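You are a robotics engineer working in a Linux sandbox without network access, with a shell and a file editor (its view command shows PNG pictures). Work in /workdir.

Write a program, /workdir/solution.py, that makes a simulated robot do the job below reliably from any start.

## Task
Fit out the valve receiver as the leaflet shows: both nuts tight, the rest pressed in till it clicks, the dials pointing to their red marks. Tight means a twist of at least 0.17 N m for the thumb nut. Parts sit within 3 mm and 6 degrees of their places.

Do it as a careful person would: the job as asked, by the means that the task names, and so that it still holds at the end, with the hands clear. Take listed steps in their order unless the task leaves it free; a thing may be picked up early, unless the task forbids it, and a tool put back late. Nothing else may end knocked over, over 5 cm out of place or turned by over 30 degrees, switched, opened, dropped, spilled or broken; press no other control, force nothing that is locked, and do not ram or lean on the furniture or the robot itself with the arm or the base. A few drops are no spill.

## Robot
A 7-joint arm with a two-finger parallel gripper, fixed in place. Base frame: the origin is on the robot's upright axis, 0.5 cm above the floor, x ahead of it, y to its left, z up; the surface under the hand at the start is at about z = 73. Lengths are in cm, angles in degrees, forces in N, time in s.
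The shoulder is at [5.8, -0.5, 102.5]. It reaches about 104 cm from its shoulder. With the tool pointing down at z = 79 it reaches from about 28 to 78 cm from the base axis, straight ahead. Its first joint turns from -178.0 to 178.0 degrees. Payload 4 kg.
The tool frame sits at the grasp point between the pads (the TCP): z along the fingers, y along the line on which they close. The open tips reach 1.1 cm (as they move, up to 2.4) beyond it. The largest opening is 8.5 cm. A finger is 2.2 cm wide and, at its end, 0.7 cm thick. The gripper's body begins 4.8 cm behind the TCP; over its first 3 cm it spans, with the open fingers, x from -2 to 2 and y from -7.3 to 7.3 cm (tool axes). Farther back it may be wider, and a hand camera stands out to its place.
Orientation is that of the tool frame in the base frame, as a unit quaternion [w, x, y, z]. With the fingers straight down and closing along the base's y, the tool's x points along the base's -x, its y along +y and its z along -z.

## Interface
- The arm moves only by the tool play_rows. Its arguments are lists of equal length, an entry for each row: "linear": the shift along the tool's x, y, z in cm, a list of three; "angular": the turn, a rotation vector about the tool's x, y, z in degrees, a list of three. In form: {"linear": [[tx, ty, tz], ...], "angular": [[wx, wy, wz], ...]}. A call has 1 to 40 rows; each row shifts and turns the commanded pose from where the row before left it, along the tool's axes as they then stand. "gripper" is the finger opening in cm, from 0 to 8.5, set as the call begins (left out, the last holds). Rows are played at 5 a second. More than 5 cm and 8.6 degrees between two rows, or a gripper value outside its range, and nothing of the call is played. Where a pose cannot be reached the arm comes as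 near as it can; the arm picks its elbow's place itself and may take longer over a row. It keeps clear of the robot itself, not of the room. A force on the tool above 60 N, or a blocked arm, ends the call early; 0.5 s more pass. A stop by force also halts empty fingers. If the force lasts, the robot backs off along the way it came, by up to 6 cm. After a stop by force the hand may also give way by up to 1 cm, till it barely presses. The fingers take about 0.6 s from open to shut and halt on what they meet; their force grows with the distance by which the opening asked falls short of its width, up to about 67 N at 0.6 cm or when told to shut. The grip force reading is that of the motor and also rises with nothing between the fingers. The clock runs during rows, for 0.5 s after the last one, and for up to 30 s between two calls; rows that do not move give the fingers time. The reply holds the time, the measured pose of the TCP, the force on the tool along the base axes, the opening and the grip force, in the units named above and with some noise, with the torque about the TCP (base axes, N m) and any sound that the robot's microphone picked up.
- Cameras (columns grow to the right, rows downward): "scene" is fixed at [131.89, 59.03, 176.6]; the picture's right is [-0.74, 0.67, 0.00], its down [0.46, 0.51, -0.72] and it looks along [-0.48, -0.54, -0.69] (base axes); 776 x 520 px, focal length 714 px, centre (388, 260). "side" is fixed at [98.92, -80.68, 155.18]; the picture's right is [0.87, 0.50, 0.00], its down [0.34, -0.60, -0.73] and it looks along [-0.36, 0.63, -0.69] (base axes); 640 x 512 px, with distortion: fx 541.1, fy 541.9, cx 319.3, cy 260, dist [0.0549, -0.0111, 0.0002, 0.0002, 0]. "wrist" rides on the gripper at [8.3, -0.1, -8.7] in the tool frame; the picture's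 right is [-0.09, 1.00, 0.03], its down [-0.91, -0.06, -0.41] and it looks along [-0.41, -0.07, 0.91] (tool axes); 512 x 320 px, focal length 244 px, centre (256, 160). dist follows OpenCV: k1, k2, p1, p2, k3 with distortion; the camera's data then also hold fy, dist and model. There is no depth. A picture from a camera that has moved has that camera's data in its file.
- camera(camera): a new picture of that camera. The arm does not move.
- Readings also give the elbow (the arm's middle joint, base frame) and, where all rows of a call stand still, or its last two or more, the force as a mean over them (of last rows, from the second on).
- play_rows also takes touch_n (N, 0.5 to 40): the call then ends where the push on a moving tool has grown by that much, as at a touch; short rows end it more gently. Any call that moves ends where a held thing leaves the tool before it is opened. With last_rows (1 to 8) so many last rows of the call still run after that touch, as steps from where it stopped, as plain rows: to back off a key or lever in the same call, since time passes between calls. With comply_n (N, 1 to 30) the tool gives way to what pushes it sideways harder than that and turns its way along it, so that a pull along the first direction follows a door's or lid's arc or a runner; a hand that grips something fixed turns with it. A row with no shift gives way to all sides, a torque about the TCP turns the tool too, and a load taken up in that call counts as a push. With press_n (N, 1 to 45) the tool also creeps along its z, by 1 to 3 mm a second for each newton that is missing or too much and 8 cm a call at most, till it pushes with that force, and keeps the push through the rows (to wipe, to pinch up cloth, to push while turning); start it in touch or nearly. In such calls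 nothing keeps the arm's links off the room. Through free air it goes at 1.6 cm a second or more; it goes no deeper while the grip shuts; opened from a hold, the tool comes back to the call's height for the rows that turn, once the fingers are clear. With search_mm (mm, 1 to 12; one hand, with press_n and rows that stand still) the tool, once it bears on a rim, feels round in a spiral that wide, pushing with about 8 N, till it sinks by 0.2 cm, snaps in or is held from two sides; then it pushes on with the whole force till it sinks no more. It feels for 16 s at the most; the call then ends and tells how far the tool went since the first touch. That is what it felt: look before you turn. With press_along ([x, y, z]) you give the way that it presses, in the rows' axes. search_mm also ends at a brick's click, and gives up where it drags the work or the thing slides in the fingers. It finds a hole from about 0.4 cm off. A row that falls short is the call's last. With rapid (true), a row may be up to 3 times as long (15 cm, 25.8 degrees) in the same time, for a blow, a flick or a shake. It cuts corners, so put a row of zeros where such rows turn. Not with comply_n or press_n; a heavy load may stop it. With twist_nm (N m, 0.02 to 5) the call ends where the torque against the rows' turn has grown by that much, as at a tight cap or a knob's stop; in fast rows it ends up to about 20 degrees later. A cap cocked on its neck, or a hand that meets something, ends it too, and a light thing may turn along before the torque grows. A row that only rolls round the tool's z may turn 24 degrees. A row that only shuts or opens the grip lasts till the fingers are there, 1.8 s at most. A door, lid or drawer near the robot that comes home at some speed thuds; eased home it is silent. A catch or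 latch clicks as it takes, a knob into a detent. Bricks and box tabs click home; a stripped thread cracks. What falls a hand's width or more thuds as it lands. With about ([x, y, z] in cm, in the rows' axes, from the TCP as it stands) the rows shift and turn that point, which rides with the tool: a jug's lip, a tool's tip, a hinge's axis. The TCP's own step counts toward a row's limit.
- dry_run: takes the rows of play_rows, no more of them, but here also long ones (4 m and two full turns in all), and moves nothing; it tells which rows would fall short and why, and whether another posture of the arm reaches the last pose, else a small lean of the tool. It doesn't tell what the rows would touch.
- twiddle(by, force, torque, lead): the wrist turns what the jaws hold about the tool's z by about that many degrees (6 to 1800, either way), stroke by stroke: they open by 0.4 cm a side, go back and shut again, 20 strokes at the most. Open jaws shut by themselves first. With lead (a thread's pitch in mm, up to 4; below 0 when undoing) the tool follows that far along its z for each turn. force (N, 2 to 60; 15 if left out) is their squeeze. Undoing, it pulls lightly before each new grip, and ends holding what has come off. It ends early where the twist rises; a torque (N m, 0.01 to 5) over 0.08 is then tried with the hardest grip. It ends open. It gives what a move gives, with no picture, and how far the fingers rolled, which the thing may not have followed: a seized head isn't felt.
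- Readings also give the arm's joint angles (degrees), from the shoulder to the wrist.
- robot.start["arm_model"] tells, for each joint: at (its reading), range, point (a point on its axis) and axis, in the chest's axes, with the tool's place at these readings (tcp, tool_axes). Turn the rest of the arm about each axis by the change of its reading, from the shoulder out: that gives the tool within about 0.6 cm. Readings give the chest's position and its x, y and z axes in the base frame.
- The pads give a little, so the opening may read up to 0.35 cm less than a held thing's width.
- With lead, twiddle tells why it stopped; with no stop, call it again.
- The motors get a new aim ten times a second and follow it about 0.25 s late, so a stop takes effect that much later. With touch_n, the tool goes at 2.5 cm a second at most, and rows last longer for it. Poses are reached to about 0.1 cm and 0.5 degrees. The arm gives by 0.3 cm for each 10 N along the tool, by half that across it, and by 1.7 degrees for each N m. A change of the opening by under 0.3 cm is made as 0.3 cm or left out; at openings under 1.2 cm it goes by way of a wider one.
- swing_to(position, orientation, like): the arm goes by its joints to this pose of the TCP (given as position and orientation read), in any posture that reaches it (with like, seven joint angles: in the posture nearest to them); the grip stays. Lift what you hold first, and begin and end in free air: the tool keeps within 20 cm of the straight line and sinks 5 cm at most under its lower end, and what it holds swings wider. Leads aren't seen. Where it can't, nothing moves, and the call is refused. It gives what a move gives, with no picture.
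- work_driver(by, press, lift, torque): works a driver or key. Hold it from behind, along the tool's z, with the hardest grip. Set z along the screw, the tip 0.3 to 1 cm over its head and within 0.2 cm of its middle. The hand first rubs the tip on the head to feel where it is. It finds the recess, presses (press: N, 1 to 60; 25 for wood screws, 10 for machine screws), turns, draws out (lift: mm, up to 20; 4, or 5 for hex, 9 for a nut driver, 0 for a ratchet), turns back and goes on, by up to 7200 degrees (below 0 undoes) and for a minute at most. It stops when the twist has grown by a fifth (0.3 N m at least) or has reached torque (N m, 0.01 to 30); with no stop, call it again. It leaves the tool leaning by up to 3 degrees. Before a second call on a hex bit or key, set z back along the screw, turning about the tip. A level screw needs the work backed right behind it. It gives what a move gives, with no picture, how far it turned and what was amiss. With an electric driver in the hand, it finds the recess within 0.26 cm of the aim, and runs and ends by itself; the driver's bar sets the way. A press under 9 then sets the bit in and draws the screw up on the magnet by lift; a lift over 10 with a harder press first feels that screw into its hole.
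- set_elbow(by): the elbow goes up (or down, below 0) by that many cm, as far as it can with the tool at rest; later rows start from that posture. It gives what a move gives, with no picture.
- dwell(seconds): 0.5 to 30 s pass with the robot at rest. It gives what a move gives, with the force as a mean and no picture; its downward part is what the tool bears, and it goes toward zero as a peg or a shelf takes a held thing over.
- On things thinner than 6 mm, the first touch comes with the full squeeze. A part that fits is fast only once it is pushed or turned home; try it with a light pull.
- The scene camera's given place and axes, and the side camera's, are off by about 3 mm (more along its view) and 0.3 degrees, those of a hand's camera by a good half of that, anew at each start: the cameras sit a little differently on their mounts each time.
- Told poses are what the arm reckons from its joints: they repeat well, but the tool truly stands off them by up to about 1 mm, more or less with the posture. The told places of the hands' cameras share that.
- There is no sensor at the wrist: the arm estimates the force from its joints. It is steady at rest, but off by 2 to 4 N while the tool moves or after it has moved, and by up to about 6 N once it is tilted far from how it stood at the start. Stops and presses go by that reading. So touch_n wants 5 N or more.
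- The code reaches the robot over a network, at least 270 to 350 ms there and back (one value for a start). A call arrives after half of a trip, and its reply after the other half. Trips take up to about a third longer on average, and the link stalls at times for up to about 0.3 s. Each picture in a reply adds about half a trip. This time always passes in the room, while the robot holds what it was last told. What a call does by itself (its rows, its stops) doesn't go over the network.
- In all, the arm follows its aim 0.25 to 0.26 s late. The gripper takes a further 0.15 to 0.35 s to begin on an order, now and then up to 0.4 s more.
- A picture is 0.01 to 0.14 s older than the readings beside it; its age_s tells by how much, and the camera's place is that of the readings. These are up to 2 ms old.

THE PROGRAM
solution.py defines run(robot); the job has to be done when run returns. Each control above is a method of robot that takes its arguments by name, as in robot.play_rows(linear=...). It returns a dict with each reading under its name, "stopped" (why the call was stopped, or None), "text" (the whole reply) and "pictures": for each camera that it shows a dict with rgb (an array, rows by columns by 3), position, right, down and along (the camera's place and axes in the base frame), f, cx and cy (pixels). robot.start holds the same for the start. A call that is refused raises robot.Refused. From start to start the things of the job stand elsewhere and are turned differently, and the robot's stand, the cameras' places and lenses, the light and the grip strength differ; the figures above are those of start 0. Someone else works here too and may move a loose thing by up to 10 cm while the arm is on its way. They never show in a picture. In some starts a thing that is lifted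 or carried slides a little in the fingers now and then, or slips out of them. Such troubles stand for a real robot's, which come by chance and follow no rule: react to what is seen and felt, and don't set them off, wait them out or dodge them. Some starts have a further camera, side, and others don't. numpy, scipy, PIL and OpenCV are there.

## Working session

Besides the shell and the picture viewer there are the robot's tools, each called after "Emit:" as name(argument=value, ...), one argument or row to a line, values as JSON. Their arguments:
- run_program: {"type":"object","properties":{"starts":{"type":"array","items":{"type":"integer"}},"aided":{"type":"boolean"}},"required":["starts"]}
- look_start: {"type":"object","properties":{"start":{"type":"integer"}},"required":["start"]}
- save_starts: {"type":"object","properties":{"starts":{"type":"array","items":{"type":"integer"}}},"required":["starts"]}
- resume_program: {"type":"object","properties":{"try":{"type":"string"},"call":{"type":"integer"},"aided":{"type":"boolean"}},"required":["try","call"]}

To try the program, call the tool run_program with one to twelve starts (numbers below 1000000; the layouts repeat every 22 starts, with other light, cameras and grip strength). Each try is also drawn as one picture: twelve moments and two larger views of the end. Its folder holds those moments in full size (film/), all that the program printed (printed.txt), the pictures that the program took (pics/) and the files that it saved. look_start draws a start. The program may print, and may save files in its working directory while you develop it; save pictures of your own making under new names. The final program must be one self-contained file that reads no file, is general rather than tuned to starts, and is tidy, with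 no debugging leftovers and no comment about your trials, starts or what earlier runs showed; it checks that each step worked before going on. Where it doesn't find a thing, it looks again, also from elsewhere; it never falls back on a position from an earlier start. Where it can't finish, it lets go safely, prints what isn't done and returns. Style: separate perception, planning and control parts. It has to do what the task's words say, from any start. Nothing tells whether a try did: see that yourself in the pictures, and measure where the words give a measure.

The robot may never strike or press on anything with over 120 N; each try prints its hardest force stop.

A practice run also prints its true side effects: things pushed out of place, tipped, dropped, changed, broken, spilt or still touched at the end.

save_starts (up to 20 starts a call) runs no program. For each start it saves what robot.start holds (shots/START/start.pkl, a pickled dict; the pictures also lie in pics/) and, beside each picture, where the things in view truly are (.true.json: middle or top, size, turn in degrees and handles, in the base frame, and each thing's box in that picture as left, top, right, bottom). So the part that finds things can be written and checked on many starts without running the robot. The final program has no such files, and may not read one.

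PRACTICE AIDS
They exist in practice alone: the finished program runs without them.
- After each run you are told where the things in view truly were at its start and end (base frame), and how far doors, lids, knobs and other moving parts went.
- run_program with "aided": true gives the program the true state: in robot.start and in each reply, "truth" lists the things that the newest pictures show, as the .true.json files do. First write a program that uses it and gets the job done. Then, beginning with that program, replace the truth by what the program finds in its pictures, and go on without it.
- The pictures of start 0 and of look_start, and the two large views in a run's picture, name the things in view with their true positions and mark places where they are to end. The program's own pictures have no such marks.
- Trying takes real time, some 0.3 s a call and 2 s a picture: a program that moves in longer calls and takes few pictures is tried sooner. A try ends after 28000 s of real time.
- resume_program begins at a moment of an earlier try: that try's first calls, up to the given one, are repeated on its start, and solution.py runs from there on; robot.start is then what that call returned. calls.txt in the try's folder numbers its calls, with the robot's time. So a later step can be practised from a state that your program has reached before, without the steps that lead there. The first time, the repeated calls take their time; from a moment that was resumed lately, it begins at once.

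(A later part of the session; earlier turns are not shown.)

Emit:
run_program(
  starts=[1,2,3,4,5,6,29,8,31,10,11,12],
  aided=true,
)

```text
start 1: the program ran to its end; ended at 160 s after 79 calls; force stops 0; side effects: none; picture: runs/005_start1/film.png
truly, at the start (base frame, cm): receiver cabinet middle [60.9, 4.2, 78.5], turned 83.0 degrees; iron transformer middle [54.4, 34.4, 77.0], turned 95.0 degrees; red valve middle [41.7, -30.5, 75.9], turned -132.0 degrees; gold valve middle [66.8, -31.6, 75.9], turned 22.0 degrees; silver valve middle [47.9, -16.3, 76.6], turned -91.0 degrees; green tuning coil middle [54.9, -25.0, 78.7], turned 83.0 degrees; orange tuning coil middle [65.8, -15.5, 75.7], turned 141.0 degrees; plug-in condenser middle [65.4, -23.5, 75.7], turned -55.0 degrees; plug-in condenser middle [57.0, -28.9, 75.7], turned 133.0 degrees; tuning dial middle [68.4, 22.0, 76.1], turned 110.0 degrees; tuning dial middle [69.4, 38.8, 75.8], turned -26.0 degrees; pilot light middle [66.5, -19.6, 75.7], turned 85.0 degrees; thumb nut middle [51.0, 15.7, 75.9], turned -94.0 degrees; thumb nut middle [62.0, 29.5, 75.9], turned 176.0 degrees; loudspeaker horn middle [53.2, 25.4, 78.3], turned 26.0 degrees; receiver leaflet middle [35.8, 6.1, 87.6], turned 83.0 degrees
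truly, at the end (base frame, cm): receiver cabinet middle [60.9, 4.2, 78.5], turned 83.0 degrees; iron transformer middle [54.4, 34.4, 77.0], turned 95.0 degrees; red valve middle [41.7, -30.5, 75.9], turned -132.0 degrees; gold valve middle [66.8, -31.6, 75.9], turned 22.0 degrees; silver valve middle [47.9, -16.3, 76.6], turned -91.0 degrees; green tuning coil middle [54.9, -25.0, 78.7], turned 83.0 degrees; orange tuning coil middle [65.8, -15.5, 75.7], turned 141.0 degrees; plug-in condenser middle [65.4, -23.5, 75.7], turned -55.0 degrees; plug-in condenser middle [57.0, -28.9, 75.7], turned 133.0 degrees; tuning dial middle [68.4, 22.0, 76.1], turned 110.0 degrees; tuning dial middle [69.4, 38.8, 75.8], turned -26.0 degrees; pilot light middle [66.5, -19.6, 75.7], turned 85.0 degrees; thumb nut middle [51.0, 15.7, 75.9], turned -94.0 degrees; thumb nut middle [62.0, 29.5, 75.9], turned 176.0 degrees; loudspeaker horn middle [53.2, 25.4, 78.3], turned 26.0 degrees; purple t-shirt middle [54.1, 54.1, 77.7], its own corners (two of the hem, then the upper outer ends) [[61.6, 53.5, 74.5], [54.9, 53.9, 74.4], [51.5, 63.9, 74.4], [59.4, 45.3, 74.4]], the middle of its top edge [44.6, 57.4, 74.6], 21% lying open
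1.4, 1.1, -1.1] T [-0.17, -0.16, 0.01] g 8.52 0.1 q [8.7, 19.5, -1.0, 119.6, -24.0, 24.3, 1.2] {}
   want [  9.77  19.4    0.   119.65 -24.48  24.4    1.37] [ 0.03 -0.04 -0.04] 0.06773688737551452
swing 125.3 [64.58, 23.15, 89.5] F [-0.5, 0.1, -1.9] T [-0.05, -0.13, 0.09] g 8.52 0.0 q [29.3, 38.5, 0.2, 86.5, 26.6, 37.4, -2.9] {}
   want [29.41 38.44  0.   86.74 27.24 37.35 -3.5 ] [0.05 0.02 0.  ] 0.1430788739933802
swing 128.8 [66.1, 19.07, 89.51] F [-1.7, 1.1, -0.6] T [-0.01, -0.24, 0.03] g 8.52 0.1 q [13.0, 38.8, -0.4, 83.5, -13.4, 39.4, -13.8] {}
   want [ 13.25  38.82   0.    83.58 -13.93  39.42 -13.46] [-0.03  0.04  0.01] 0.14527827695473672
swing 132.5 [57.95, 30.09, 89.5] F [0.1, -0.6, -1.0] T [0.14, 0.01, 0.19] g 8.52 0.0 q [39.2, 35.4, 1.4, 92.8, 28.1, 34.7, -5.6] {}
   want [38.35 35.36  0.   92.91 29.46 34.85 -6.69] [-0.06  0.03  0.  ] 0.11417524665161602
swing 136.2 [60.2, 26.24, 89.53] F [-1.4, 0.7, -1.2] T [0.02, -0.21, 0.03] g 8.52 0.2 q [20.6, 35.6, -0.8, 89.9, -14.2, 36.3, -12.3] {}
   want [ 21.26  35.59   0.    89.95 -15.11  36.44 -11.72] [0.01 0.01 0.03] 0.14846465669460043
swing 140.4 [49.23, 25.98, 89.5] F [-0.9, 0.6, -1.9] T [-0.04, -0.24, 0.01] g 8.52 0.1 q [41.5, 25.7, 0.3, 111.5, 38.2, 28.4, -18.8] {}
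   want [ 41.44  25.63   0.   111.62  38.45  28.42 -19.27] [0.03 0.06 0.  ] 0.22264080163282185
swing 144.9 [51.43, 22.15, 89.5] F [-2.7, 1.3, -1.4] T [-0.08, -0.34, -0.05] g 8.52 0.1 q [20.2, 25.4, 0.1, 109.1, -20.0, 28.1, -4.5] {}
   want [ 20.21  25.41   0.   109.16 -20.26  28.19  -4.46] [0.02 0.04 0.  ] 0.26406363977528424
swing 148.7 [65.39, 39.17, 89.45] F [-0.1, 0.9, -1.4] T [-0.04, -0.08, 0.13] g 8.52 0.1 q [40.3, 48.4, 0.6, 66.3, 21.3, 46.5, 4.9] {}
   want [40.1  48.22  0.   66.58 21.89 46.31  4.56] [ 0.01  0.07 -0.05] 0.1779024560541621
swing 151.9 [67.81, 35.46, 89.5] F [-1.2, 0.8, -1.4] T [-0.04, -0.19, 0.06] g 8.52 0.1 q [25.9, 49.1, -0.3, 62.7, -10.9, 49.5, -17.8] {}
   want [ 26.12  49.14   0.    62.49 -11.2   49.77 -17.81] [0.01 0.04 0.  ] 0.16755216473513088
swing 155.6 [50.39, 34.49, 89.52] F [0.9, 1.0, -2.3] T [-0.05, -0.07, 0.08] g 8.52 0.1 q [46.8, 31.3, 0.1, 100.7, 32.4, 31.8, -11.0] {}
   want [ 46.89  31.33   0.   100.81  32.83  31.89 -11.42] [0.02 0.07 0.02] 0.18770490826398642
swing 159.6 [53.04, 30.94, 89.54] F [-1.6, 1.0, -1.1] T [-0.07, -0.29, -0.08] g 8.52 0.2 q [27.2, 31.5, -1.5, 97.9, -15.4, 32.8, -10.1] {}
   want [ 28.33  31.38   0.    98.08 -16.96  32.79  -9.07] [0.   0.02 0.04] 0.2563227688610387

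start 2: the program ran to its end; ended at 146 s after 75 calls; force stops 0; side effects: none; picture: runs/005_start2/film.png
truly, at the start (base frame, cm): receiver cabinet middle [70.9, -8.2, 77.6], turned -14.0 degrees; iron transformer middle [41.2, 23.9, 75.4], turned 173.0 degrees; red valve middle [53.0, -46.9, 75.0], turned -43.0 degrees; gold valve middle [46.0, -49.3, 75.0], turned -22.0 degrees; silver valve middle [48.9, -27.3, 78.5], turned 90.0 degrees; green tuning coil middle [55.8, -39.2, 78.0], turned 90.0 degrees; orange tuning coil middle [59.9, -28.7, 75.4], turned -174.0 degrees; plug-in condenser middle [60.4, -37.4, 74.9], turned 125.0 degrees; plug-in condenser middle [62.5, 26.7, 74.9], turned 29.0 degrees; tuning dial middle [66.8, 10.9, 75.2], turned -75.0 degrees; tuning dial middle [62.5, 21.8, 75.2], turned 46.0 degrees; pilot light middle [59.1, -44.6, 74.1], turned -46.0 degrees; thumb nut middle [58.9, 8.7, 75.1], turned -81.0 degrees; thumb nut middle [66.5, -35.9, 75.1], turned -92.0 degrees; loudspeaker horn middle [51.0, 6.4, 77.4], turned 1.0 degrees; receiver leaflet middle [33.1, -8.4, 86.7], turned 90.0 degrees
truly, at the end (base frame, cm): receiver cabinet middle [70.9, -8.2, 77.6], turned -14.0 degrees; iron transformer middle [41.2, 23.9, 75.4], turned 173.0 degrees; red valve middle [53.0, -46.9, 75.0], turned -43.0 degrees; gold valve middle [46.0, -49.3, 75.0], turned -22.0 degrees; silver valve middle [48.9, -27.3, 78.5], turned 90.0 degrees; green tuning coil middle [55.8, -39.2, 78.0], turned 90.0 degrees; orange tuning coil middle [59.9, -28.7, 75.4], turned -174.0 degrees; plug-in condenser middle [60.4, -37.4, 74.9], turned 125.0 degrees; plug-in condenser middle [62.5, 26.7, 74.9], turned 29.0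 degrees; tuning dial middle [66.8, 10.9, 75.2], turned -75.0 degrees; tuning dial middle [62.5, 21.8, 75.2], turned 46.0 degrees; pilot light middle [59.1, -44.6, 74.1], turned -46.0 degrees; thumb nut middle [58.9, 8.7, 75.1], turned -81.0 degrees; thumb nut middle [66.5, -35.9, 75.1], turned -92.0 degrees; loudspeaker horn middle [51.0, 6.4, 77.4], turned 1.0 degrees; purple t-shirt middle [45.3, 40.4, 76.8], its own corners (two of the hem, then the upper outer ends) [[52.9, 40.6, 73.5], [46.1, 40.3, 73.5], [41.5, 49.8, 73.5], [51.7, 32.3, 73.5]], the middle of its top edge [35.5, 42.4, 73.7], 21% lying open
5] F [0.6, -3.0, 0.2] T [0.38, 0.11, 0.05] g 8.52 0.1 q [-37.6, 32.9, -0.8, 98.4, -30.4, 29.2, 3.3] {}
   want [-36.98  32.95   0.    98.19 -30.84  29.71   3.31] [0.04 0.   0.  ] 0.3343974701012502
swing 106.8 [47.24, 9.13, 89.54] F [1.1, -1.7, -2.0] T [0.37, 0.04, -0.11] g 8.52 0.0 q [19.6, 16.4, -0.1, 125.5, 30.5, 20.4, -13.3] {}
   want [ 20.17  16.53   0.   125.32  30.59  20.73 -13.79] [ 0.03 -0.07  0.04] 0.17520844606350264
swing 112.3 [48.78, 4.73, 89.56] F [-0.1, -1.4, -1.7] T [0.21, 0.08, -0.2] g 8.52 0.1 q [-6.3, 17.7, -0.7, 126.2, -49.0, 21.9, 27.3] {}
   want [ -5.31  17.69   0.   126.38 -49.97  21.64  28.08] [-0.02 -0.07  0.06] 0.18921524675471632
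swing 117.4 [55.1, 11.42, 89.49] F [0.5, -1.4, -3.3] T [0.17, -0.24, -0.21] g 8.52 0.0 q [18.6, 24.7, 0.0, 111.4, 22.6, 24.9, -3.0] {}
   want [ 18.93  24.68   0.   111.33  22.82  25.23  -3.32] [ 0.05  0.   -0.01] 0.18188044153717
swing 122.0 [56.68, 7.06, 89.51] F [-0.6, -0.5, -3.4] T [0.19, -0.19, -0.22] g 8.52 0.1 q [-3.0, 25.6, -2.1, 112.4, -37.3, 24.3, 12.5] {}
   want [ -1.3   25.55   0.   112.37 -39.14  24.83  13.97] [-0.05  0.    0.01] 0.08150318310450619
swing 126.3 [62.9, 13.6, 89.49] F [0.3, -2.7, -1.5] T [0.32, -0.08, -0.06] g 8.52 0.1 q [18.4, 33.0, 0.7, 95.8, 16.3, 31.5, 4.9] {}
   want [18.12 33.03  0.   95.67 17.2  31.68  4.31] [-0.01  0.04 -0.01] 0.2310481631264724
swing 130.1 [64.65, 9.21, 89.47] F [2.0, -0.1, -1.4] T [0.12, 0.3, -0.07] g 8.52 0.1 q [0.3, 33.8, -1.5, 96.6, -28.3, 30.0, 1.1] {}
   want [  1.35  33.67   0.    96.76 -30.16  30.27   2.43] [-0.   -0.01 -0.03] 0.23281096203288196
swing 134.0 [58.2, 23.7, 89.52] F [0.0, -1.8, -1.2] T [0.27, -0.22, -0.13] g 8.52 0.1 q [29.8, 31.7, 1.1, 98.0, 16.4, 30.5, 5.0] {}
   want [29.26 31.76  0.   98.12 17.91 30.61  3.33] [0.02 0.02 0.02] 0.14253072052846746
swing 137.9 [60.69, 19.72, 89.49] F [0.9, 0.1, -1.1] T [0.04, 0.04, -0.21] g 8.52 0.0 q [10.9, 32.4, -1.5, 99.4, -30.2, 28.7, 3.3] {}
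   want [ 12.06  32.43   0.    99.2  -31.34  29.33   3.96] [-0.02 -0.03 -0.01] 0.19758061309038857
swing 141.8 [58.06, 28.28, 89.48] F [1.9, -1.4, -1.6] T [0.3, 0.15, -0.05] g 8.52 0.1 q [33.1, 33.9, 0.3, 93.9, 16.0, 32.6, 5.8] {}
   want [33.13 33.8   0.   94.19 16.8  32.35  4.88] [ 0.01  0.03 -0.02] 0.2542921556497397
swing 145.6 [60.83, 24.48, 89.52] F [1.9, -1.0, -0.4] T [0.13, 0.24, -0.08] g 8.52 0.0 q [15.9, 34.4, -0.8, 95.3, -28.7, 30.8, 0.9] {}
   want [ 16.61  34.42   0.    95.28 -29.48  30.85   1.54] [-0.04 -0.04  0.02] 0.2342845257066369

start 3: the program ran to its end; ended at 149 s after 75 calls; force stops 0; side effects: none; picture: runs/005_start3/film.png
truly, at the start (base frame, cm): receiver cabinet middle [67.5, -9.5, 77.8], turned 43.0 degrees; iron transformer middle [50.2, 21.6, 76.3], turned -73.0 degrees; red valve middle [54.2, -45.9, 75.4], turned 37.0 degrees; gold valve middle [63.7, -34.3, 75.9], turned -45.0 degrees; silver valve middle [53.9, -28.8, 78.5], turned 96.0 degrees; green tuning coil middle [61.8, -39.7, 78.0], turned 96.0 degrees; orange tuning coil middle [71.2, -25.9, 75.0], turned -113.0 degrees; plug-in condenser middle [72.1, -37.4, 74.9], turned -43.0 degrees; plug-in condenser middle [51.8, -39.8, 74.9], turned 139.0 degrees; tuning dial middle [69.3, 10.8, 75.1], turned -72.0 degrees; tuning dial middle [64.6, 19.3, 75.3], turned 106.0 degrees; pilot light middle [58.8, -41.3, 75.0], turned 33.0 degrees; thumb nut middle [66.0, 25.8, 75.1], turned 57.0 degrees; thumb nut middle [32.4, 14.0, 74.3], turned 79.0 degrees; loudspeaker horn middle [49.8, 11.0, 79.8], turned -174.0 degrees; receiver leaflet middle [35.8, -10.1, 86.7], turned 95.0 degrees
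truly, at the end (base frame, cm): receiver cabinet middle [67.5, -9.5, 77.8], turned 43.0 degrees; iron transformer middle [50.2, 21.6, 76.3], turned -73.0 degrees; red valve middle [54.2, -45.9, 75.4], turned 37.0 degrees; gold valve middle [63.7, -34.3, 75.9], turned -45.0 degrees; silver valve middle [53.9, -28.8, 78.5], turned 96.0 degrees; green tuning coil middle [61.8, -39.7, 78.0], turned 96.0 degrees; orange tuning coil middle [71.2, -25.9, 75.0], turned -113.0 degrees; plug-in condenser middle [72.1, -37.4, 74.9], turned -43.0 degrees; plug-in condenser middle [51.8, -39.8, 74.9], turned 139.0 degrees; tuning dial middle [69.3, 10.8, 75.1], turned -72.0 degrees; tuning dial middle [64.6, 19.3, 75.3], turned 106.0 degrees; pilot light middle [58.8, -41.3, 75.0], turned 33.0 degrees; thumb nut middle [66.0, 25.8, 75.1], turned 57.0 degrees; thumb nut middle [32.4, 14.0, 74.3], turned 79.0 degrees; loudspeaker horn middle [49.8, 11.0, 79.8], turned -174.0 degrees; purple t-shirt middle [43.8, 37.9, 76.8], its own corners (two of the hem, then the upper outer ends) [[51.3, 38.9, 73.6], [44.7, 37.9, 73.6], [39.2, 47.0, 73.6], [51.0, 30.5, 73.6]], the middle of its top edge [33.9, 39.1, 73.8], 21% lying open
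6.48, 89.57] F [-0.1, 0.0, 0.5] T [0.25, 0.26, 0.0] g 8.5 0.1 q [-31.8, 42.1, -1.5, 80.8, -26.9, 36.6, 3.4] {}
   want [-30.79  42.06   0.    80.73 -28.03  36.84   3.93] [0.04 0.1  0.07] 0.29032138548009917
swing 108.7 [65.8, 12.52, 89.58] F [-0.1, -0.8, -0.3] T [0.29, 0.08, -0.04] g 8.5 0.1 q [14.5, 35.7, -0.3, 90.0, 11.1, 34.1, 17.5] {}
   want [14.86 35.75  0.   89.93 11.   34.11 17.54] [-0.    0.08  0.08] 0.22137809178325946
swing 112.6 [66.61, 8.46, 89.56] F [-0.2, 1.3, 0.3] T [-0.17, 0.11, -0.01] g 8.5 0.1 q [-1.5, 35.6, -1.3, 93.7, -32.1, 31.4, 10.2] {}
   want [ -0.54  35.61   0.    93.89 -33.57  31.53  11.41] [-0.01  0.09  0.06] 0.10744757881416811
swing 116.9 [46.17, 12.44, 89.53] F [1.6, -0.8, 0.4] T [0.16, 0.34, -0.4] g 8.5 0.0 q [24.2, 16.0, 2.2, 125.4, 20.3, 19.4, 4.4] {}
   want [ 22.43  16.06   0.   125.49  22.28  19.45   2.59] [-0.02  0.08  0.03] 0.22313085851033732
swing 122.6 [47.32, 8.37, 89.56] F [-1.3, 0.3, 0.9] T [0.03, -0.02, -0.01] g 8.5 0.2 q [-2.5, 17.1, 0.0, 128.4, -57.0, 22.9, 42.9] {}
   want [ -2.56  17.22   0.   128.43 -57.51  23.03  43.47] [ 0.   -0.    0.04] 0.2673782438285098
swing 127.7 [60.9, 20.46, 89.51] F [-0.9, -0.2, 0.1] T [0.16, 0.02, -0.15] g 8.5 0.1 q [23.2, 33.1, -0.5, 94.9, 12.2, 32.0, 16.1] {}
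   want [23.68 33.02  0.   95.25 11.97 31.62 16.2 ] [0.   0.06 0.01] 0.28688247139354667
swing 131.9 [62.31, 16.55, 89.54] F [-0.5, 0.2, 0.1] T [0.04, 0.05, -0.02] g 8.5 0.0 q [6.2, 33.0, -1.7, 99.2, -35.0, 29.0, 14.1] {}
   want [  7.45  33.04   0.    99.02 -36.27  29.67  14.96] [-0.    0.05  0.04] 0.17466346496759125
swing 135.8 [62.24, 26.62, 89.56] F [-1.1, -1.9, -1.1] T [0.3, -0.06, 0.12] g 8.5 0.0 q [28.8, 36.9, 0.9, 87.6, 9.8, 35.0, 18.7] {}
   want [28.33 36.97  0.   87.53 10.62 35.25 18.09] [0.02 0.05 0.06] 0.23828165425867232
swing 139.5 [63.95, 22.86, 89.58] F [-1.6, 0.7, 0.1] T [0.01, -0.03, -0.12] g 8.5 0.0 q [12.3, 36.7, -1.5, 91.6, -30.6, 32.0, 8.6] {}
   want [ 13.26  36.76   0.    91.58 -32.46  32.41   9.93] [-0.02  0.05  0.08] 0.18176948354629344
swing 143.7 [46.36, 22.26, 89.56] F [0.2, -0.5, -0.5] T [0.32, 0.2, -0.05] g 8.5 0.1 q [33.1, 20.1, -0.2, 118.6, 18.7, 21.8, 7.4] {}
   want [ 33.43  20.17   0.   118.71  18.98  21.74   6.89] [-0.02  0.07  0.06] 0.12820292254608126
swing 148.8 [48.38, 18.51, 89.48] F [0.2, -1.3, 0.5] T [0.13, 0.21, -0.02] g 8.5 0.1 q [9.1, 21.2, -2.5, 121.7, -51.1, 23.3, 35.4] {}
   want [ 11.33  21.03   0.   121.83 -52.29  23.71  36.08] [ 0.07 -0.01 -0.02] 0.2543244829506205

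start 4: the program ran to its end; ended at 149 s after 79 calls; force stops 0; side effects: none; picture: runs/005_start4/film.png
truly, at the start (base frame, cm): receiver cabinet middle [62.6, 41.1, 78.6], turned -174.0 degrees; iron transformer middle [26.9, 53.7, 77.2], turned 25.0 degrees; red valve middle [61.1, 2.8, 76.3], turned -27.0 degrees; gold valve middle [80.9, 10.3, 76.0], turned -49.0 degrees; silver valve middle [58.0, 16.4, 79.3], turned 129.0 degrees; green tuning coil middle [70.1, 11.8, 78.8], turned -51.0 degrees; orange tuning coil middle [68.3, 22.2, 76.9], turned 23.0 degrees; plug-in condenser middle [72.1, 26.2, 75.8], turned -33.0 degrees; plug-in condenser middle [73.7, 5.4, 75.1], turned 41.0 degrees; tuning dial middle [47.7, 52.0, 76.2], turned -57.0 degrees; tuning dial middle [34.0, 68.5, 75.5], turned 94.0 degrees; pilot light middle [77.5, 21.7, 75.5], turned 2.0 degrees; thumb nut middle [41.1, 47.4, 76.0], turned 128.0 degrees; thumb nut middle [19.8, 44.3, 75.3], turned 5.0 degrees; loudspeaker horn middle [37.7, 43.0, 78.3], turned 11.0 degrees; receiver leaflet middle [34.1, 20.4, 87.7], turned 129.0 degrees
truly, at the end (base frame, cm): receiver cabinet middle [62.6, 41.1, 78.6], turned -174.0 degrees; iron transformer middle [26.9, 53.7, 77.2], turned 25.0 degrees; red valve middle [61.1, 2.8, 76.3], turned -27.0 degrees; gold valve middle [80.9, 10.3, 76.0], turned -49.0 degrees; silver valve middle [58.0, 16.4, 79.3], turned 129.0 degrees; green tuning coil middle [70.1, 11.8, 78.8], turned -51.0 degrees; orange tuning coil middle [68.3, 22.2, 76.9], turned 23.0 degrees; plug-in condenser middle [72.1, 26.2, 75.8], turned -33.0 degrees; plug-in condenser middle [73.7, 5.4, 75.1], turned 41.0 degrees; tuning dial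 middle [47.7, 52.0, 76.2], turned -57.0 degrees; tuning dial middle [34.0, 68.5, 75.5], turned 94.0 degrees; pilot light middle [77.5, 21.7, 75.5], turned 2.0 degrees; thumb nut middle [41.1, 47.4, 76.0], turned 128.0 degrees; thumb nut middle [19.8, 44.3, 75.3], turned 5.0 degrees; loudspeaker horn middle [37.7, 43.0, 78.3], turned 11.0 degrees; receiver leaflet middle [35.5, 17.9, 87.7], turned 130.0 degrees
 [0.08, 0.19, 0.25] g 8.52 0.0 q [43.0, 39.5, -0.8, 82.8, -17.6, 40.9, -7.7] {}
   want [ 43.57  39.34   0.    82.92 -18.5   40.88  -7.07] [ 0.01  0.01 -0.03] 0.13604052101257666
swing 112.0 [37.21, 45.75, 89.47] F [0.2, -0.2, -0.2] T [-0.17, -0.18, -0.03] g 8.52 0.0 q [63.3, 30.9, -0.2, 100.1, 26.9, 33.3, -3.3] {}
   want [ 63.75  30.97   0.   100.01  26.88  33.55  -3.51] [ 0.01 -0.02 -0.03] 0.13936743147988817
swing 115.9 [40.65, 43.28, 89.42] F [0.0, -0.9, -0.2] T [0.09, -0.2, 0.17] g 8.52 0.0 q [43.0, 31.1, -1.8, 99.3, -21.4, 33.3, -1.9] {}
   want [ 44.48  30.99   0.    99.25 -22.7   33.77  -0.84] [ 0.03 -0.03 -0.08] 0.19684234105905518
swing 120.0 [33.77, 41.36, 89.5] F [0.3, -0.7, 0.3] T [-0.25, -0.08, -0.1] g 8.52 0.1 q [65.2, 25.4, 0.0, 110.5, 31.4, 29.8, -9.5] {}
   want [ 65.29  25.37   0.   110.48  31.21  29.79  -9.74] [-0.03 -0.01  0.  ] 0.2548619578755469
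swing 124.4 [37.24, 38.92, 89.51] F [1.2, -0.6, 0.2] T [-0.05, -0.03, 0.12] g 8.52 0.1 q [43.4, 25.4, 0.3, 109.6, -26.3, 30.0, 4.7] {}
   want [ 43.36  25.32   0.   109.79 -26.48  29.72   4.59] [0.01 0.01 0.01] 0.33177842323709744
swing 128.1 [30.56, 66.0, 89.5] F [2.1, -0.2, 0.8] T [-0.25, 0.14, 0.03] g 8.52 0.0 q [75.2, 48.3, -0.3, 65.1, 18.3, 49.1, 9.9] {}
   want [75.49 48.27  0.   65.26 18.25 48.92  9.66] [-0.06  0.04  0.  ] 0.20721692801514474
swing 131.2 [34.52, 64.37, 89.52] F [0.9, -2.7, 0.3] T [0.18, -0.05, 0.12] g 8.52 0.1 q [60.1, 48.5, -1.4, 64.3, -14.3, 49.6, -12.4] {}
   want [ 60.99  48.53   0.    64.11 -15.37  49.85 -12.12] [-0.03 -0.05  0.02] 0.22178970316896757
swing 134.7 [23.56, 51.11, 89.5] F [0.2, -0.5, 0.6] T [-0.14, -0.1, 0.12] g 8.52 0.1 q [79.1, 29.5, -0.3, 102.9, 28.6, 32.2, -5.2] {}
   want [ 79.32  29.58   0.   102.65  27.88  32.54  -4.95] [-0.    0.01  0.  ] 0.36495180925051024
swing 138.7 [27.49, 49.64, 89.52] F [1.4, -0.7, 0.3] T [-0.07, 0.02, 0.21] g 8.52 0.1 q [58.3, 29.6, -1.4, 101.9, -22.3, 32.5, -0.7] {}
   want [ 59.46  29.59   0.   101.91 -23.57  32.7    0.41] [-0.02  0.01  0.02] 0.09941135448418834
swing 143.2 [16.65, 41.46, 89.45] F [0.5, 0.6, -0.4] T [-0.21, -0.1, 0.1] g 8.52 0.1 q [86.5, 18.5, 0.2, 122.6, 36.7, 26.1, -17.9] {}
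   want [ 86.86  18.46   0.   122.6   37.4   26.4  -18.84] [ 0.   -0.02 -0.05] 0.2909024951657081
swing 148.0 [20.7, 40.31, 89.52] F [0.9, 0.6, 1.1] T [-0.1, -0.1, 0.07] g 8.52 0.2 q [58.6, 18.4, -1.9, 121.8, -30.5, 25.7, 11.5] {}
   want [ 60.31  18.3    0.   122.   -32.1   25.9   12.74] [0.01 0.03 0.02] 0.29125584265927384

start 5: the program ran to its end; ended at 166 s after 79 calls; force stops 0; side effects: none; picture: runs/005_start5/film.png
truly, at the start (base frame, cm): receiver cabinet middle [61.6, -32.4, 77.9], turned 15.0 degrees; iron transformer middle [55.0, -0.1, 76.4], turned 74.0 degrees; red valve middle [63.0, -57.1, 76.0], turned 7.0 degrees; gold valve middle [46.1, -52.2, 78.6], turned -91.0 degrees; silver valve middle [51.2, -46.3, 75.9], turned 137.0 degrees; green tuning coil middle [52.1, -57.9, 78.0], turned 84.0 degrees; orange tuning coil middle [55.0, -53.2, 75.1], turned -155.0 degrees; plug-in condenser middle [39.7, -60.7, 74.8], turned -60.0 degrees; plug-in condenser middle [71.4, -50.4, 74.3], turned 77.0 degrees; tuning dial middle [65.4, -10.1, 75.4], turned -65.0 degrees; tuning dial middle [63.1, 2.5, 75.4], turned 37.0 degrees; pilot light middle [58.6, -65.2, 74.4], turned -45.0 degrees; thumb nut middle [58.7, -11.0, 75.3], turned 18.0 degrees; thumb nut middle [58.5, -7.0, 75.3], turned 20.0 degrees; loudspeaker horn middle [50.5, -7.3, 79.8], turned 174.0 degrees; receiver leaflet middle [32.2, -27.9, 86.9], turned 84.0 degrees
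truly, at the end (base frame, cm): receiver cabinet middle [61.6, -32.4, 77.9], turned 15.0 degrees; iron transformer middle [55.0, -0.1, 76.4], turned 74.0 degrees; red valve middle [63.0, -57.1, 76.0], turned 7.0 degrees; gold valve middle [46.1, -52.2, 78.6], turned -91.0 degrees; silver valve middle [51.2, -46.3, 75.9], turned 137.0 degrees; green tuning coil middle [52.1, -57.9, 78.0], turned 84.0 degrees; orange tuning coil middle [55.0, -53.2, 75.1], turned -155.0 degrees; plug-in condenser middle [39.7, -60.7, 74.8], turned -60.0 degrees; plug-in condenser middle [71.4, -50.4, 74.3], turned 77.0 degrees; tuning dial middle [65.4, -10.1, 75.4], turned -65.0 degrees; tuning dial middle [63.1, 2.5, 75.4], turned 37.0 degrees; pilot light middle [58.6, -65.2, 74.4], turned -45.0 degrees; thumb nut middle [58.7, -11.0, 75.3], turned 18.0 degrees; thumb nut middle [58.5, -7.0, 75.3], turned 20.0 degrees; loudspeaker horn middle [50.5, -7.3, 79.8], turned 174.0 degrees; purple t-shirt middle [49.8, 20.9, 77.0], its own corners (two of the hem, then the upper outer ends) [[57.4, 20.4, 73.8], [50.6, 20.7, 73.8], [47.0, 30.7, 73.8], [55.3, 12.2, 73.8]], the middle of its top edge [40.3, 24.0, 74.0], 21% lying open
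1, 0.21, 0.22] g 8.52 0.0 q [-21.6, 24.2, -0.2, 116.2, -42.2, 17.4, 23.7] {}
   want [-21.3   24.22   0.   116.24 -42.73  17.4   24.25] [-0.03  0.   -0.03] 0.230957848537532
swing 114.8 [63.19, -7.67, 89.5] F [-0.5, -1.3, 0.3] T [0.19, -0.21, 0.28] g 8.52 0.1 q [-3.4, 30.5, 0.5, 102.9, 20.1, 21.9, 10.0] {}
   want [ -3.39  30.46   0.   103.2   21.79  21.7    8.34] [ 0.   -0.02  0.  ] 0.349768546004238
swing 119.1 [62.4, -11.84, 89.47] F [-0.6, -0.7, 0.2] T [0.01, -0.03, 0.23] g 8.52 0.0 q [-18.5, 30.5, -0.8, 104.3, -30.8, 21.4, 10.8] {}
   want [-17.77  30.43   0.   104.37 -31.86  21.36  11.65] [-0.   -0.01 -0.03] 0.19567819672575357
swing 124.6 [48.23, -4.85, 89.54] F [-2.4, -1.0, 1.6] T [0.2, -0.3, 0.22] g 8.52 0.1 q [1.3, 15.4, 1.6, 130.3, 46.3, 12.0, -19.6] {}
   want [  0.2   15.6    0.   130.06  47.22  12.73 -20.76] [-0.04  0.01  0.04] 0.23018350893861025
swing 131.7 [47.46, -9.02, 89.53] F [-2.8, -0.8, 1.2] T [0.06, -0.24, 0.17] g 8.52 0.0 q [-24.3, 15.9, -3.0, 131.2, -60.6, 13.8, 45.7] {}
   want [-21.71  15.89   0.   131.01 -61.86  14.77  46.56] [-0.05  0.02  0.03] 0.29952092098846134
swing 138.0 [56.17, -4.62, 89.52] F [0.3, -1.5, 2.1] T [0.22, 0.07, 0.3] g 8.52 0.0 q [-0.2, 23.2, 0.1, 116.8, 31.2, 16.3, -2.4] {}
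   want [ -0.1   23.28   0.   116.72  31.32  16.38  -2.68] [-0.03  0.01  0.02] 0.017672954830725517
swing 143.4 [55.58, -8.83, 89.53] F [-1.6, -2.0, 2.0] T [0.22, 0.03, 0.25] g 8.52 0.0 q [-18.4, 23.4, -1.2, 117.6, -42.5, 16.9, 24.8] {}
   want [-17.33  23.39   0.   117.78 -44.47  16.99  26.26] [0.01 0.   0.03] 0.3610892096600633
swing 149.1 [52.45, 1.97, 89.52] F [-1.8, -1.2, 1.1] T [0.09, -0.31, 0.25] g 8.52 0.1 q [8.5, 19.4, 0.7, 123.5, 36.6, 13.8, -8.9] {}
   want [  8.27  19.43   0.   123.58  38.61  14.23 -10.97] [0.04 0.02 0.02] 0.3893893218983417
swing 155.2 [52.34, -2.3, 89.54] F [-1.9, -1.3, 2.8] T [0.13, -0.05, 0.24] g 8.52 0.1 q [-13.0, 19.7, -2.4, 124.5, -50.3, 14.8, 34.0] {}
   want [-11.03  19.62   0.   124.59 -53.02  15.51  36.14] [ 0.01 -0.    0.04] 0.3645824078495772
swing 160.7 [60.45, 4.47, 89.55] F [-1.1, -3.3, 1.6] T [0.21, -0.27, 0.33] g 8.52 0.1 q [9.0, 27.4, 0.0, 108.9, 24.7, 19.3, 4.8] {}
   want [  9.23  27.38   0.   109.11  25.29  19.24   4.24] [0.03 0.04 0.05] 0.22192187008509556
swing 165.3 [60.54, 0.18, 89.51] F [-2.6, -1.0, 2.0] T [0.04, -0.09, 0.13] g 8.52 0.0 q [-7.3, 27.5, -1.1, 110.1, -35.3, 19.2, 16.2] {}
   want [ -6.23  27.4    0.   110.23 -36.68  19.26  17.26] [ 0.01 -0.    0.01] 0.1298532183379578

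start 6: the program ran to its end; ended at 156 s after 79 calls; force stops 0; side effects: none; picture: runs/005_start6/film.png
truly, at the start (base frame, cm): receiver cabinet middle [45.2, 47.0, 78.2], turned 136.0 degrees; iron transformer middle [20.8, 61.7, 76.8], turned 150.0 degrees; red valve middle [58.1, 31.4, 78.9], turned 36.0 degrees; gold valve middle [60.2, 10.3, 75.6], turned -139.0 degrees; silver valve middle [52.4, 27.0, 78.9], turned -129.0 degrees; green tuning coil middle [65.1, 24.2, 78.4], turned 138.0 degrees; orange tuning coil middle [69.9, 18.9, 74.8], turned -132.0 degrees; plug-in condenser middle [52.9, 22.2, 75.5], turned -10.0 degrees; plug-in condenser middle [73.9, 32.2, 75.3], turned 116.0 degrees; tuning dial middle [34.8, 61.6, 75.8], turned 150.0 degrees; tuning dial middle [16.0, 76.9, 75.1], turned -150.0 degrees; pilot light middle [62.2, 35.4, 76.6], turned 130.0 degrees; thumb nut middle [29.8, 44.6, 75.6], turned 116.0 degrees; thumb nut middle [27.9, 60.5, 75.6], turned -149.0 degrees; loudspeaker horn middle [23.8, 52.9, 80.1], turned -132.0 degrees
truly, at the end (base frame, cm): receiver cabinet middle [45.2, 47.0, 78.2], turned 136.0 degrees; iron transformer middle [20.8, 61.7, 76.8], turned 150.0 degrees; red valve middle [58.1, 31.4, 78.9], turned 36.0 degrees; gold valve middle [60.2, 10.3, 75.6], turned -139.0 degrees; silver valve middle [52.4, 27.0, 78.9], turned -129.0 degrees; green tuning coil middle [65.1, 24.2, 78.4], turned 138.0 degrees; orange tuning coil middle [69.9, 18.9, 74.8], turned -132.0 degrees; plug-in condenser middle [52.9, 22.2, 75.5], turned -10.0 degrees; plug-in condenser middle [73.9, 32.2, 75.3], turned 116.0 degrees; tuning dial middle [34.8, 61.6, 75.8], turned 150.0 degrees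; tuning dial middle [16.0, 76.9, 75.1], turned -150.0 degrees; pilot light middle [62.2, 35.4, 76.6], turned 130.0 degrees; thumb nut middle [29.8, 44.6, 75.6], turned 116.0 degrees; thumb nut middle [27.9, 60.5, 75.6], turned -149.0 degrees; loudspeaker horn middle [23.8, 52.9, 80.1], turned -132.0 degrees; purple t-shirt middle [0.7, 69.2, 77.4], its own corners (two of the hem, then the upper outer ends) [[5.6, 75.0, 74.2], [1.3, 69.8, 74.2], [-8.8, 72.8, 74.2], [10.9, 68.5, 74.2]], the middle of its top edge [-7.5, 63.4, 74.4], 21% lying open
12, 0.11, 0.18] g 8.51 0.0 q [55.0, 21.5, -0.5, 115.8, -13.8, 23.5, -13.5] {}
   want [ 55.46  21.48   0.   115.99 -15.02  23.45 -12.7 ] [-0.    0.02  0.  ] 0.3994168040566893
swing 120.9 [31.38, 59.47, 89.47] F [0.6, -1.1, -1.0] T [0.07, 0.07, 0.29] g 8.51 0.1 q [75.7, 39.7, 0.5, 86.1, 32.0, 35.4, -10.1] {}
   want [ 75.29  39.51   0.    86.28  32.11  35.25 -10.32] [-0.03  0.05 -0.03] 0.3668181926349913
swing 124.5 [35.31, 57.59, 89.46] F [0.5, 0.2, -1.0] T [-0.27, 0.16, 0.16] g 8.51 0.2 q [60.2, 40.0, -0.3, 81.1, -8.1, 39.0, -22.0] {}
   want [ 60.57  40.08   0.    80.94  -8.25  39.26 -22.09] [ 0.02 -0.03 -0.04] 0.20225510198426672
swing 128.2 [24.7, 58.06, 89.52] F [1.2, -0.6, -0.2] T [-0.05, 0.22, 0.22] g 8.51 0.0 q [81.0, 35.6, -0.2, 94.1, 35.9, 32.2, -15.2] {}
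   want [ 81.22  35.64   0.    94.14  35.74  32.27 -15.24] [-0.02  0.04  0.02] 0.043411220973877354
swing 132.1 [28.75, 56.51, 89.47] F [0.4, 0.1, -1.8] T [-0.11, 0.08, 0.13] g 8.51 0.0 q [64.3, 35.9, -1.6, 89.4, -7.5, 35.0, -21.9] {}
   want [ 65.41  35.9    0.    89.23  -9.24  35.25 -20.63] [ 0.01 -0.07 -0.03] 0.11623615299018629
swing 136.3 [20.66, 50.35, 90.36] F [2.5, -1.6, -0.2] T [0.23, 0.43, 0.33] g 8.51 0.1 q [84.4, 26.3, -0.4, 110.1, 44.0, 28.2, -26.3] {}
   want [ 84.86  26.37   0.   110.1   43.75  28.2  -26.35] [-0.02 -0.    0.04] 0.08554553872333791
swing 140.6 [24.73, 49.01, 90.29] F [1.2, -0.5, -0.8] T [-0.07, 0.09, 0.03] g 8.51 0.0 q [64.4, 26.1, -1.4, 105.9, -11.1, 28.5, -17.2] {}
   want [ 65.75  26.05   0.   105.81 -11.79  28.76 -16.92] [-0.    0.01 -0.04] 0.20378959085425113
swing 144.6 [17.87, 58.88, 89.45] F [3.1, -0.2, 0.0] T [-0.07, 0.49, 0.33] g 8.51 0.0 q [87.8, 34.8, 0.0, 96.1, 37.2, 31.5, -16.9] {}
   want [ 87.84  34.73   0.    95.98  36.68  31.62 -16.51] [-0.05 -0.   -0.05] 0.1958950881978579
swing 148.4 [22.09, 57.91, 89.55] F [0.8, -1.2, -1.3] T [0.17, 0.12, -0.06] g 8.51 0.2 q [70.6, 35.0, -1.3, 91.1, -8.6, 34.2, -20.7] {}
   want [ 71.73  34.92   0.    91.15  -9.51  34.33 -20.24] [0.02 0.01 0.05] 0.11741984662137316
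swing 151.7 [13.42, 73.84, 89.49] F [2.0, -1.6, -1.2] T [0.09, 0.35, 0.32] g 8.51 0.1 q [91.2, 51.3, -0.1, 61.7, 24.5, 46.1, 0.7] {}
   want [91.35 51.14  0.   61.93 24.39 45.83  0.82] [-0.02  0.04 -0.01] 0.2531364807205344
swing 154.7 [17.7, 73.32, 89.51] F [1.2, 0.1, -2.3] T [-0.07, 0.16, 0.16] g 8.51 0.0 q [78.6, 53.0, -0.4, 54.3, -5.9, 52.7, -25.4] {}
   want [ 78.87  52.89   0.    54.5   -6.27  52.72 -25.31] [0.03 0.07 0.01] 0.0802895023869759

start 29: the program ran to its end; ended at 153 s after 79 calls; force stops 0; side effects: none; picture: runs/005_start29/film.png
truly, at the start (base frame, cm): receiver cabinet middle [49.6, 18.9, 78.3], turned 39.0 degrees; iron transformer middle [65.9, -10.1, 76.8], turned 90.0 degrees; red valve middle [63.9, 37.1, 76.3], turned -52.0 degrees; gold valve middle [59.5, 40.2, 76.3], turned -6.0 degrees; silver valve middle [85.3, 51.7, 75.6], turned 166.0 degrees; green tuning coil middle [62.2, 51.4, 78.5], turned -89.0 degrees; orange tuning coil middle [49.5, 46.0, 75.2], turned 51.0 degrees; plug-in condenser middle [66.8, 58.0, 74.6], turned 14.0 degrees; plug-in condenser middle [63.8, 45.4, 75.4], turned -153.0 degrees; tuning dial middle [54.8, 1.4, 75.8], turned 138.0 degrees; tuning dial middle [53.6, -6.8, 75.8], turned 66.0 degrees; pilot light middle [48.7, 54.0, 74.7], turned -149.0 degrees; thumb nut middle [71.1, 14.5, 75.6], turned 137.0 degrees; thumb nut middle [76.8, -5.0, 74.8], turned -109.0 degrees; loudspeaker horn middle [63.5, -3.2, 77.9], turned -89.0 degrees
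truly, at the end (base frame, cm): receiver cabinet middle [49.6, 18.9, 78.3], turned 39.0 degrees; iron transformer middle [65.9, -10.1, 76.8], turned 90.0 degrees; red valve middle [63.9, 37.1, 76.3], turned -52.0 degrees; gold valve middle [59.5, 40.2, 76.3], turned -6.0 degrees; silver valve middle [85.3, 51.7, 75.6], turned 166.0 degrees; green tuning coil middle [62.2, 51.4, 78.5], turned -89.0 degrees; orange tuning coil middle [49.5, 46.0, 75.2], turned 51.0 degrees; plug-in condenser middle [66.8, 58.0, 74.6], turned 14.0 degrees; plug-in condenser middle [63.8, 45.4, 75.4], turned -153.0 degrees; tuning dial middle [54.8, 1.4, 75.8], turned 138.0 degrees; tuning dial middle [53.6, -6.8, 75.8], turned 66.0 degrees; pilot light middle [48.7, 54.0, 74.7], turned -149.0 degrees; thumb nut middle [71.1, 14.5, 75.6], turned 137.0 degrees; thumb nut middle [76.8, -5.0, 74.8], turned -109.0 degrees; loudspeaker horn middle [63.5, -3.2, 77.9], turned -89.0 degrees; teal project board middle [62.5, 20.9, 76.4], turned -89.0 degrees
9.56] F [-1.6, -1.3, 0.5] T [0.22, -0.25, -0.09] g 8.51 0.0 q [29.4, 37.9, -1.7, 86.4, -12.7, 34.5, -11.4] {}
   want [ 30.62  37.83   0.    86.7  -14.52  34.2  -10.09] [-0.01  0.02  0.06] 0.20663899159245513
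swing 121.9 [60.61, 44.67, 89.57] F [-1.3, -1.8, 1.7] T [0.36, -0.04, 0.14] g 8.51 0.1 q [45.3, 45.8, 0.6, 72.2, 20.3, 39.8, 9.0] {}
   want [45.04 45.7   0.   72.56 21.17 39.47  8.25] [0.   0.05 0.07] 0.26050537925961736
swing 125.0 [62.66, 41.19, 89.46] F [-3.2, -2.4, 1.7] T [0.31, -0.37, 0.01] g 8.51 0.1 q [31.7, 45.8, -1.3, 70.7, -10.7, 41.7, -14.6] {}
   want [ 32.56  45.67   0.    70.76 -11.76  41.95 -14.04] [ 0.06  0.05 -0.04] 0.15309502307189812
swing 128.1 [59.05, 50.39, 89.49] F [0.4, 0.4, 1.3] T [0.06, 0.11, 0.14] g 8.51 0.0 q [48.9, 49.4, -0.1, 64.8, 19.6, 43.5, 10.5] {}
   want [49.03 49.16  0.   65.3  19.5  42.94 10.64] [-0.02  0.01 -0.01] 0.42083174746783336
swing 131.0 [61.39, 47.04, 89.43] F [-2.4, -1.3, 0.9] T [0.14, -0.32, 0.02] g 8.51 0.0 q [36.2, 49.4, -1.7, 63.2, -8.9, 45.6, -16.8] {}
   want [ 37.1   49.24   0.    63.33 -10.85  45.7  -15.45] [ 0.07 -0.02 -0.07] 0.42578554919181616
swing 134.1 [63.71, 56.93, 89.49] F [-2.2, -0.3, 1.6] T [0.16, -0.17, 0.09] g 8.51 0.0 q [49.7, 62.2, 1.0, 37.2, 14.4, 56.9, 17.6] {}
   want [49.48 62.27  0.   37.02 15.32 57.21 17.45] [ 0.02  0.01 -0.01] 0.1706481242810159
swing 137.4 [66.07, 53.68, 89.63] F [0.7, 0.4, 1.7] T [-0.01, 0.11, 0.07] g 8.51 0.0 q [38.6, 63.4, -1.0, 32.6, -7.5, 62.0, -19.9] {}
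   want [ 38.91  63.07   0.    33.6   -8.57  61.27 -19.5 ] [0.06 0.04 0.13] 0.18643758148499462
swing 141.6 [46.49, 44.75, 89.45] F [-0.2, -3.0, 0.8] T [0.45, 0.15, 0.18] g 8.51 0.1 q [55.1, 34.3, 0.4, 96.1, 29.2, 28.8, -2.3] {}
   want [54.96 34.25  0.   95.92 29.45 29.18 -2.72] [ 0.04 -0.01 -0.05] 0.2444209984196786
swing 145.3 [48.95, 41.57, 89.47] F [-0.3, -2.3, -0.1] T [0.32, -0.06, 0.14] g 8.51 0.1 q [38.9, 34.0, -1.2, 94.3, -15.2, 30.6, -8.3] {}
   want [ 39.83  33.9    0.    94.46 -16.43  30.61  -7.5 ] [ 0.01 -0.04 -0.03] 0.19550985219439718
swing 148.8 [45.81, 52.47, 89.48] F [-1.6, -0.4, 0.9] T [0.15, -0.16, 0.0] g 8.51 0.1 q [58.8, 40.2, -0.3, 84.0, 24.9, 34.1, 3.6] {}
   want [59.15 40.2   0.   83.92 24.53 34.26  3.67] [ 0.03 -0.02 -0.02] 0.10522215189694453
swing 152.2 [48.54, 49.61, 89.4] F [-3.8, -1.3, 0.4] T [0.2, -0.62, -0.16] g 8.51 0.0 q [45.3, 40.1, -0.4, 82.5, -13.1, 35.8, -11.7] {}
   want [ 45.59  40.02   0.    82.32 -13.63  36.28 -11.33] [ 0.01  0.03 -0.1 ] 0.2255650685487422

start 8: the program ran to its end; ended at 153 s after 79 calls; force stops 0; side effects: none; picture: runs/005_start8/film.png
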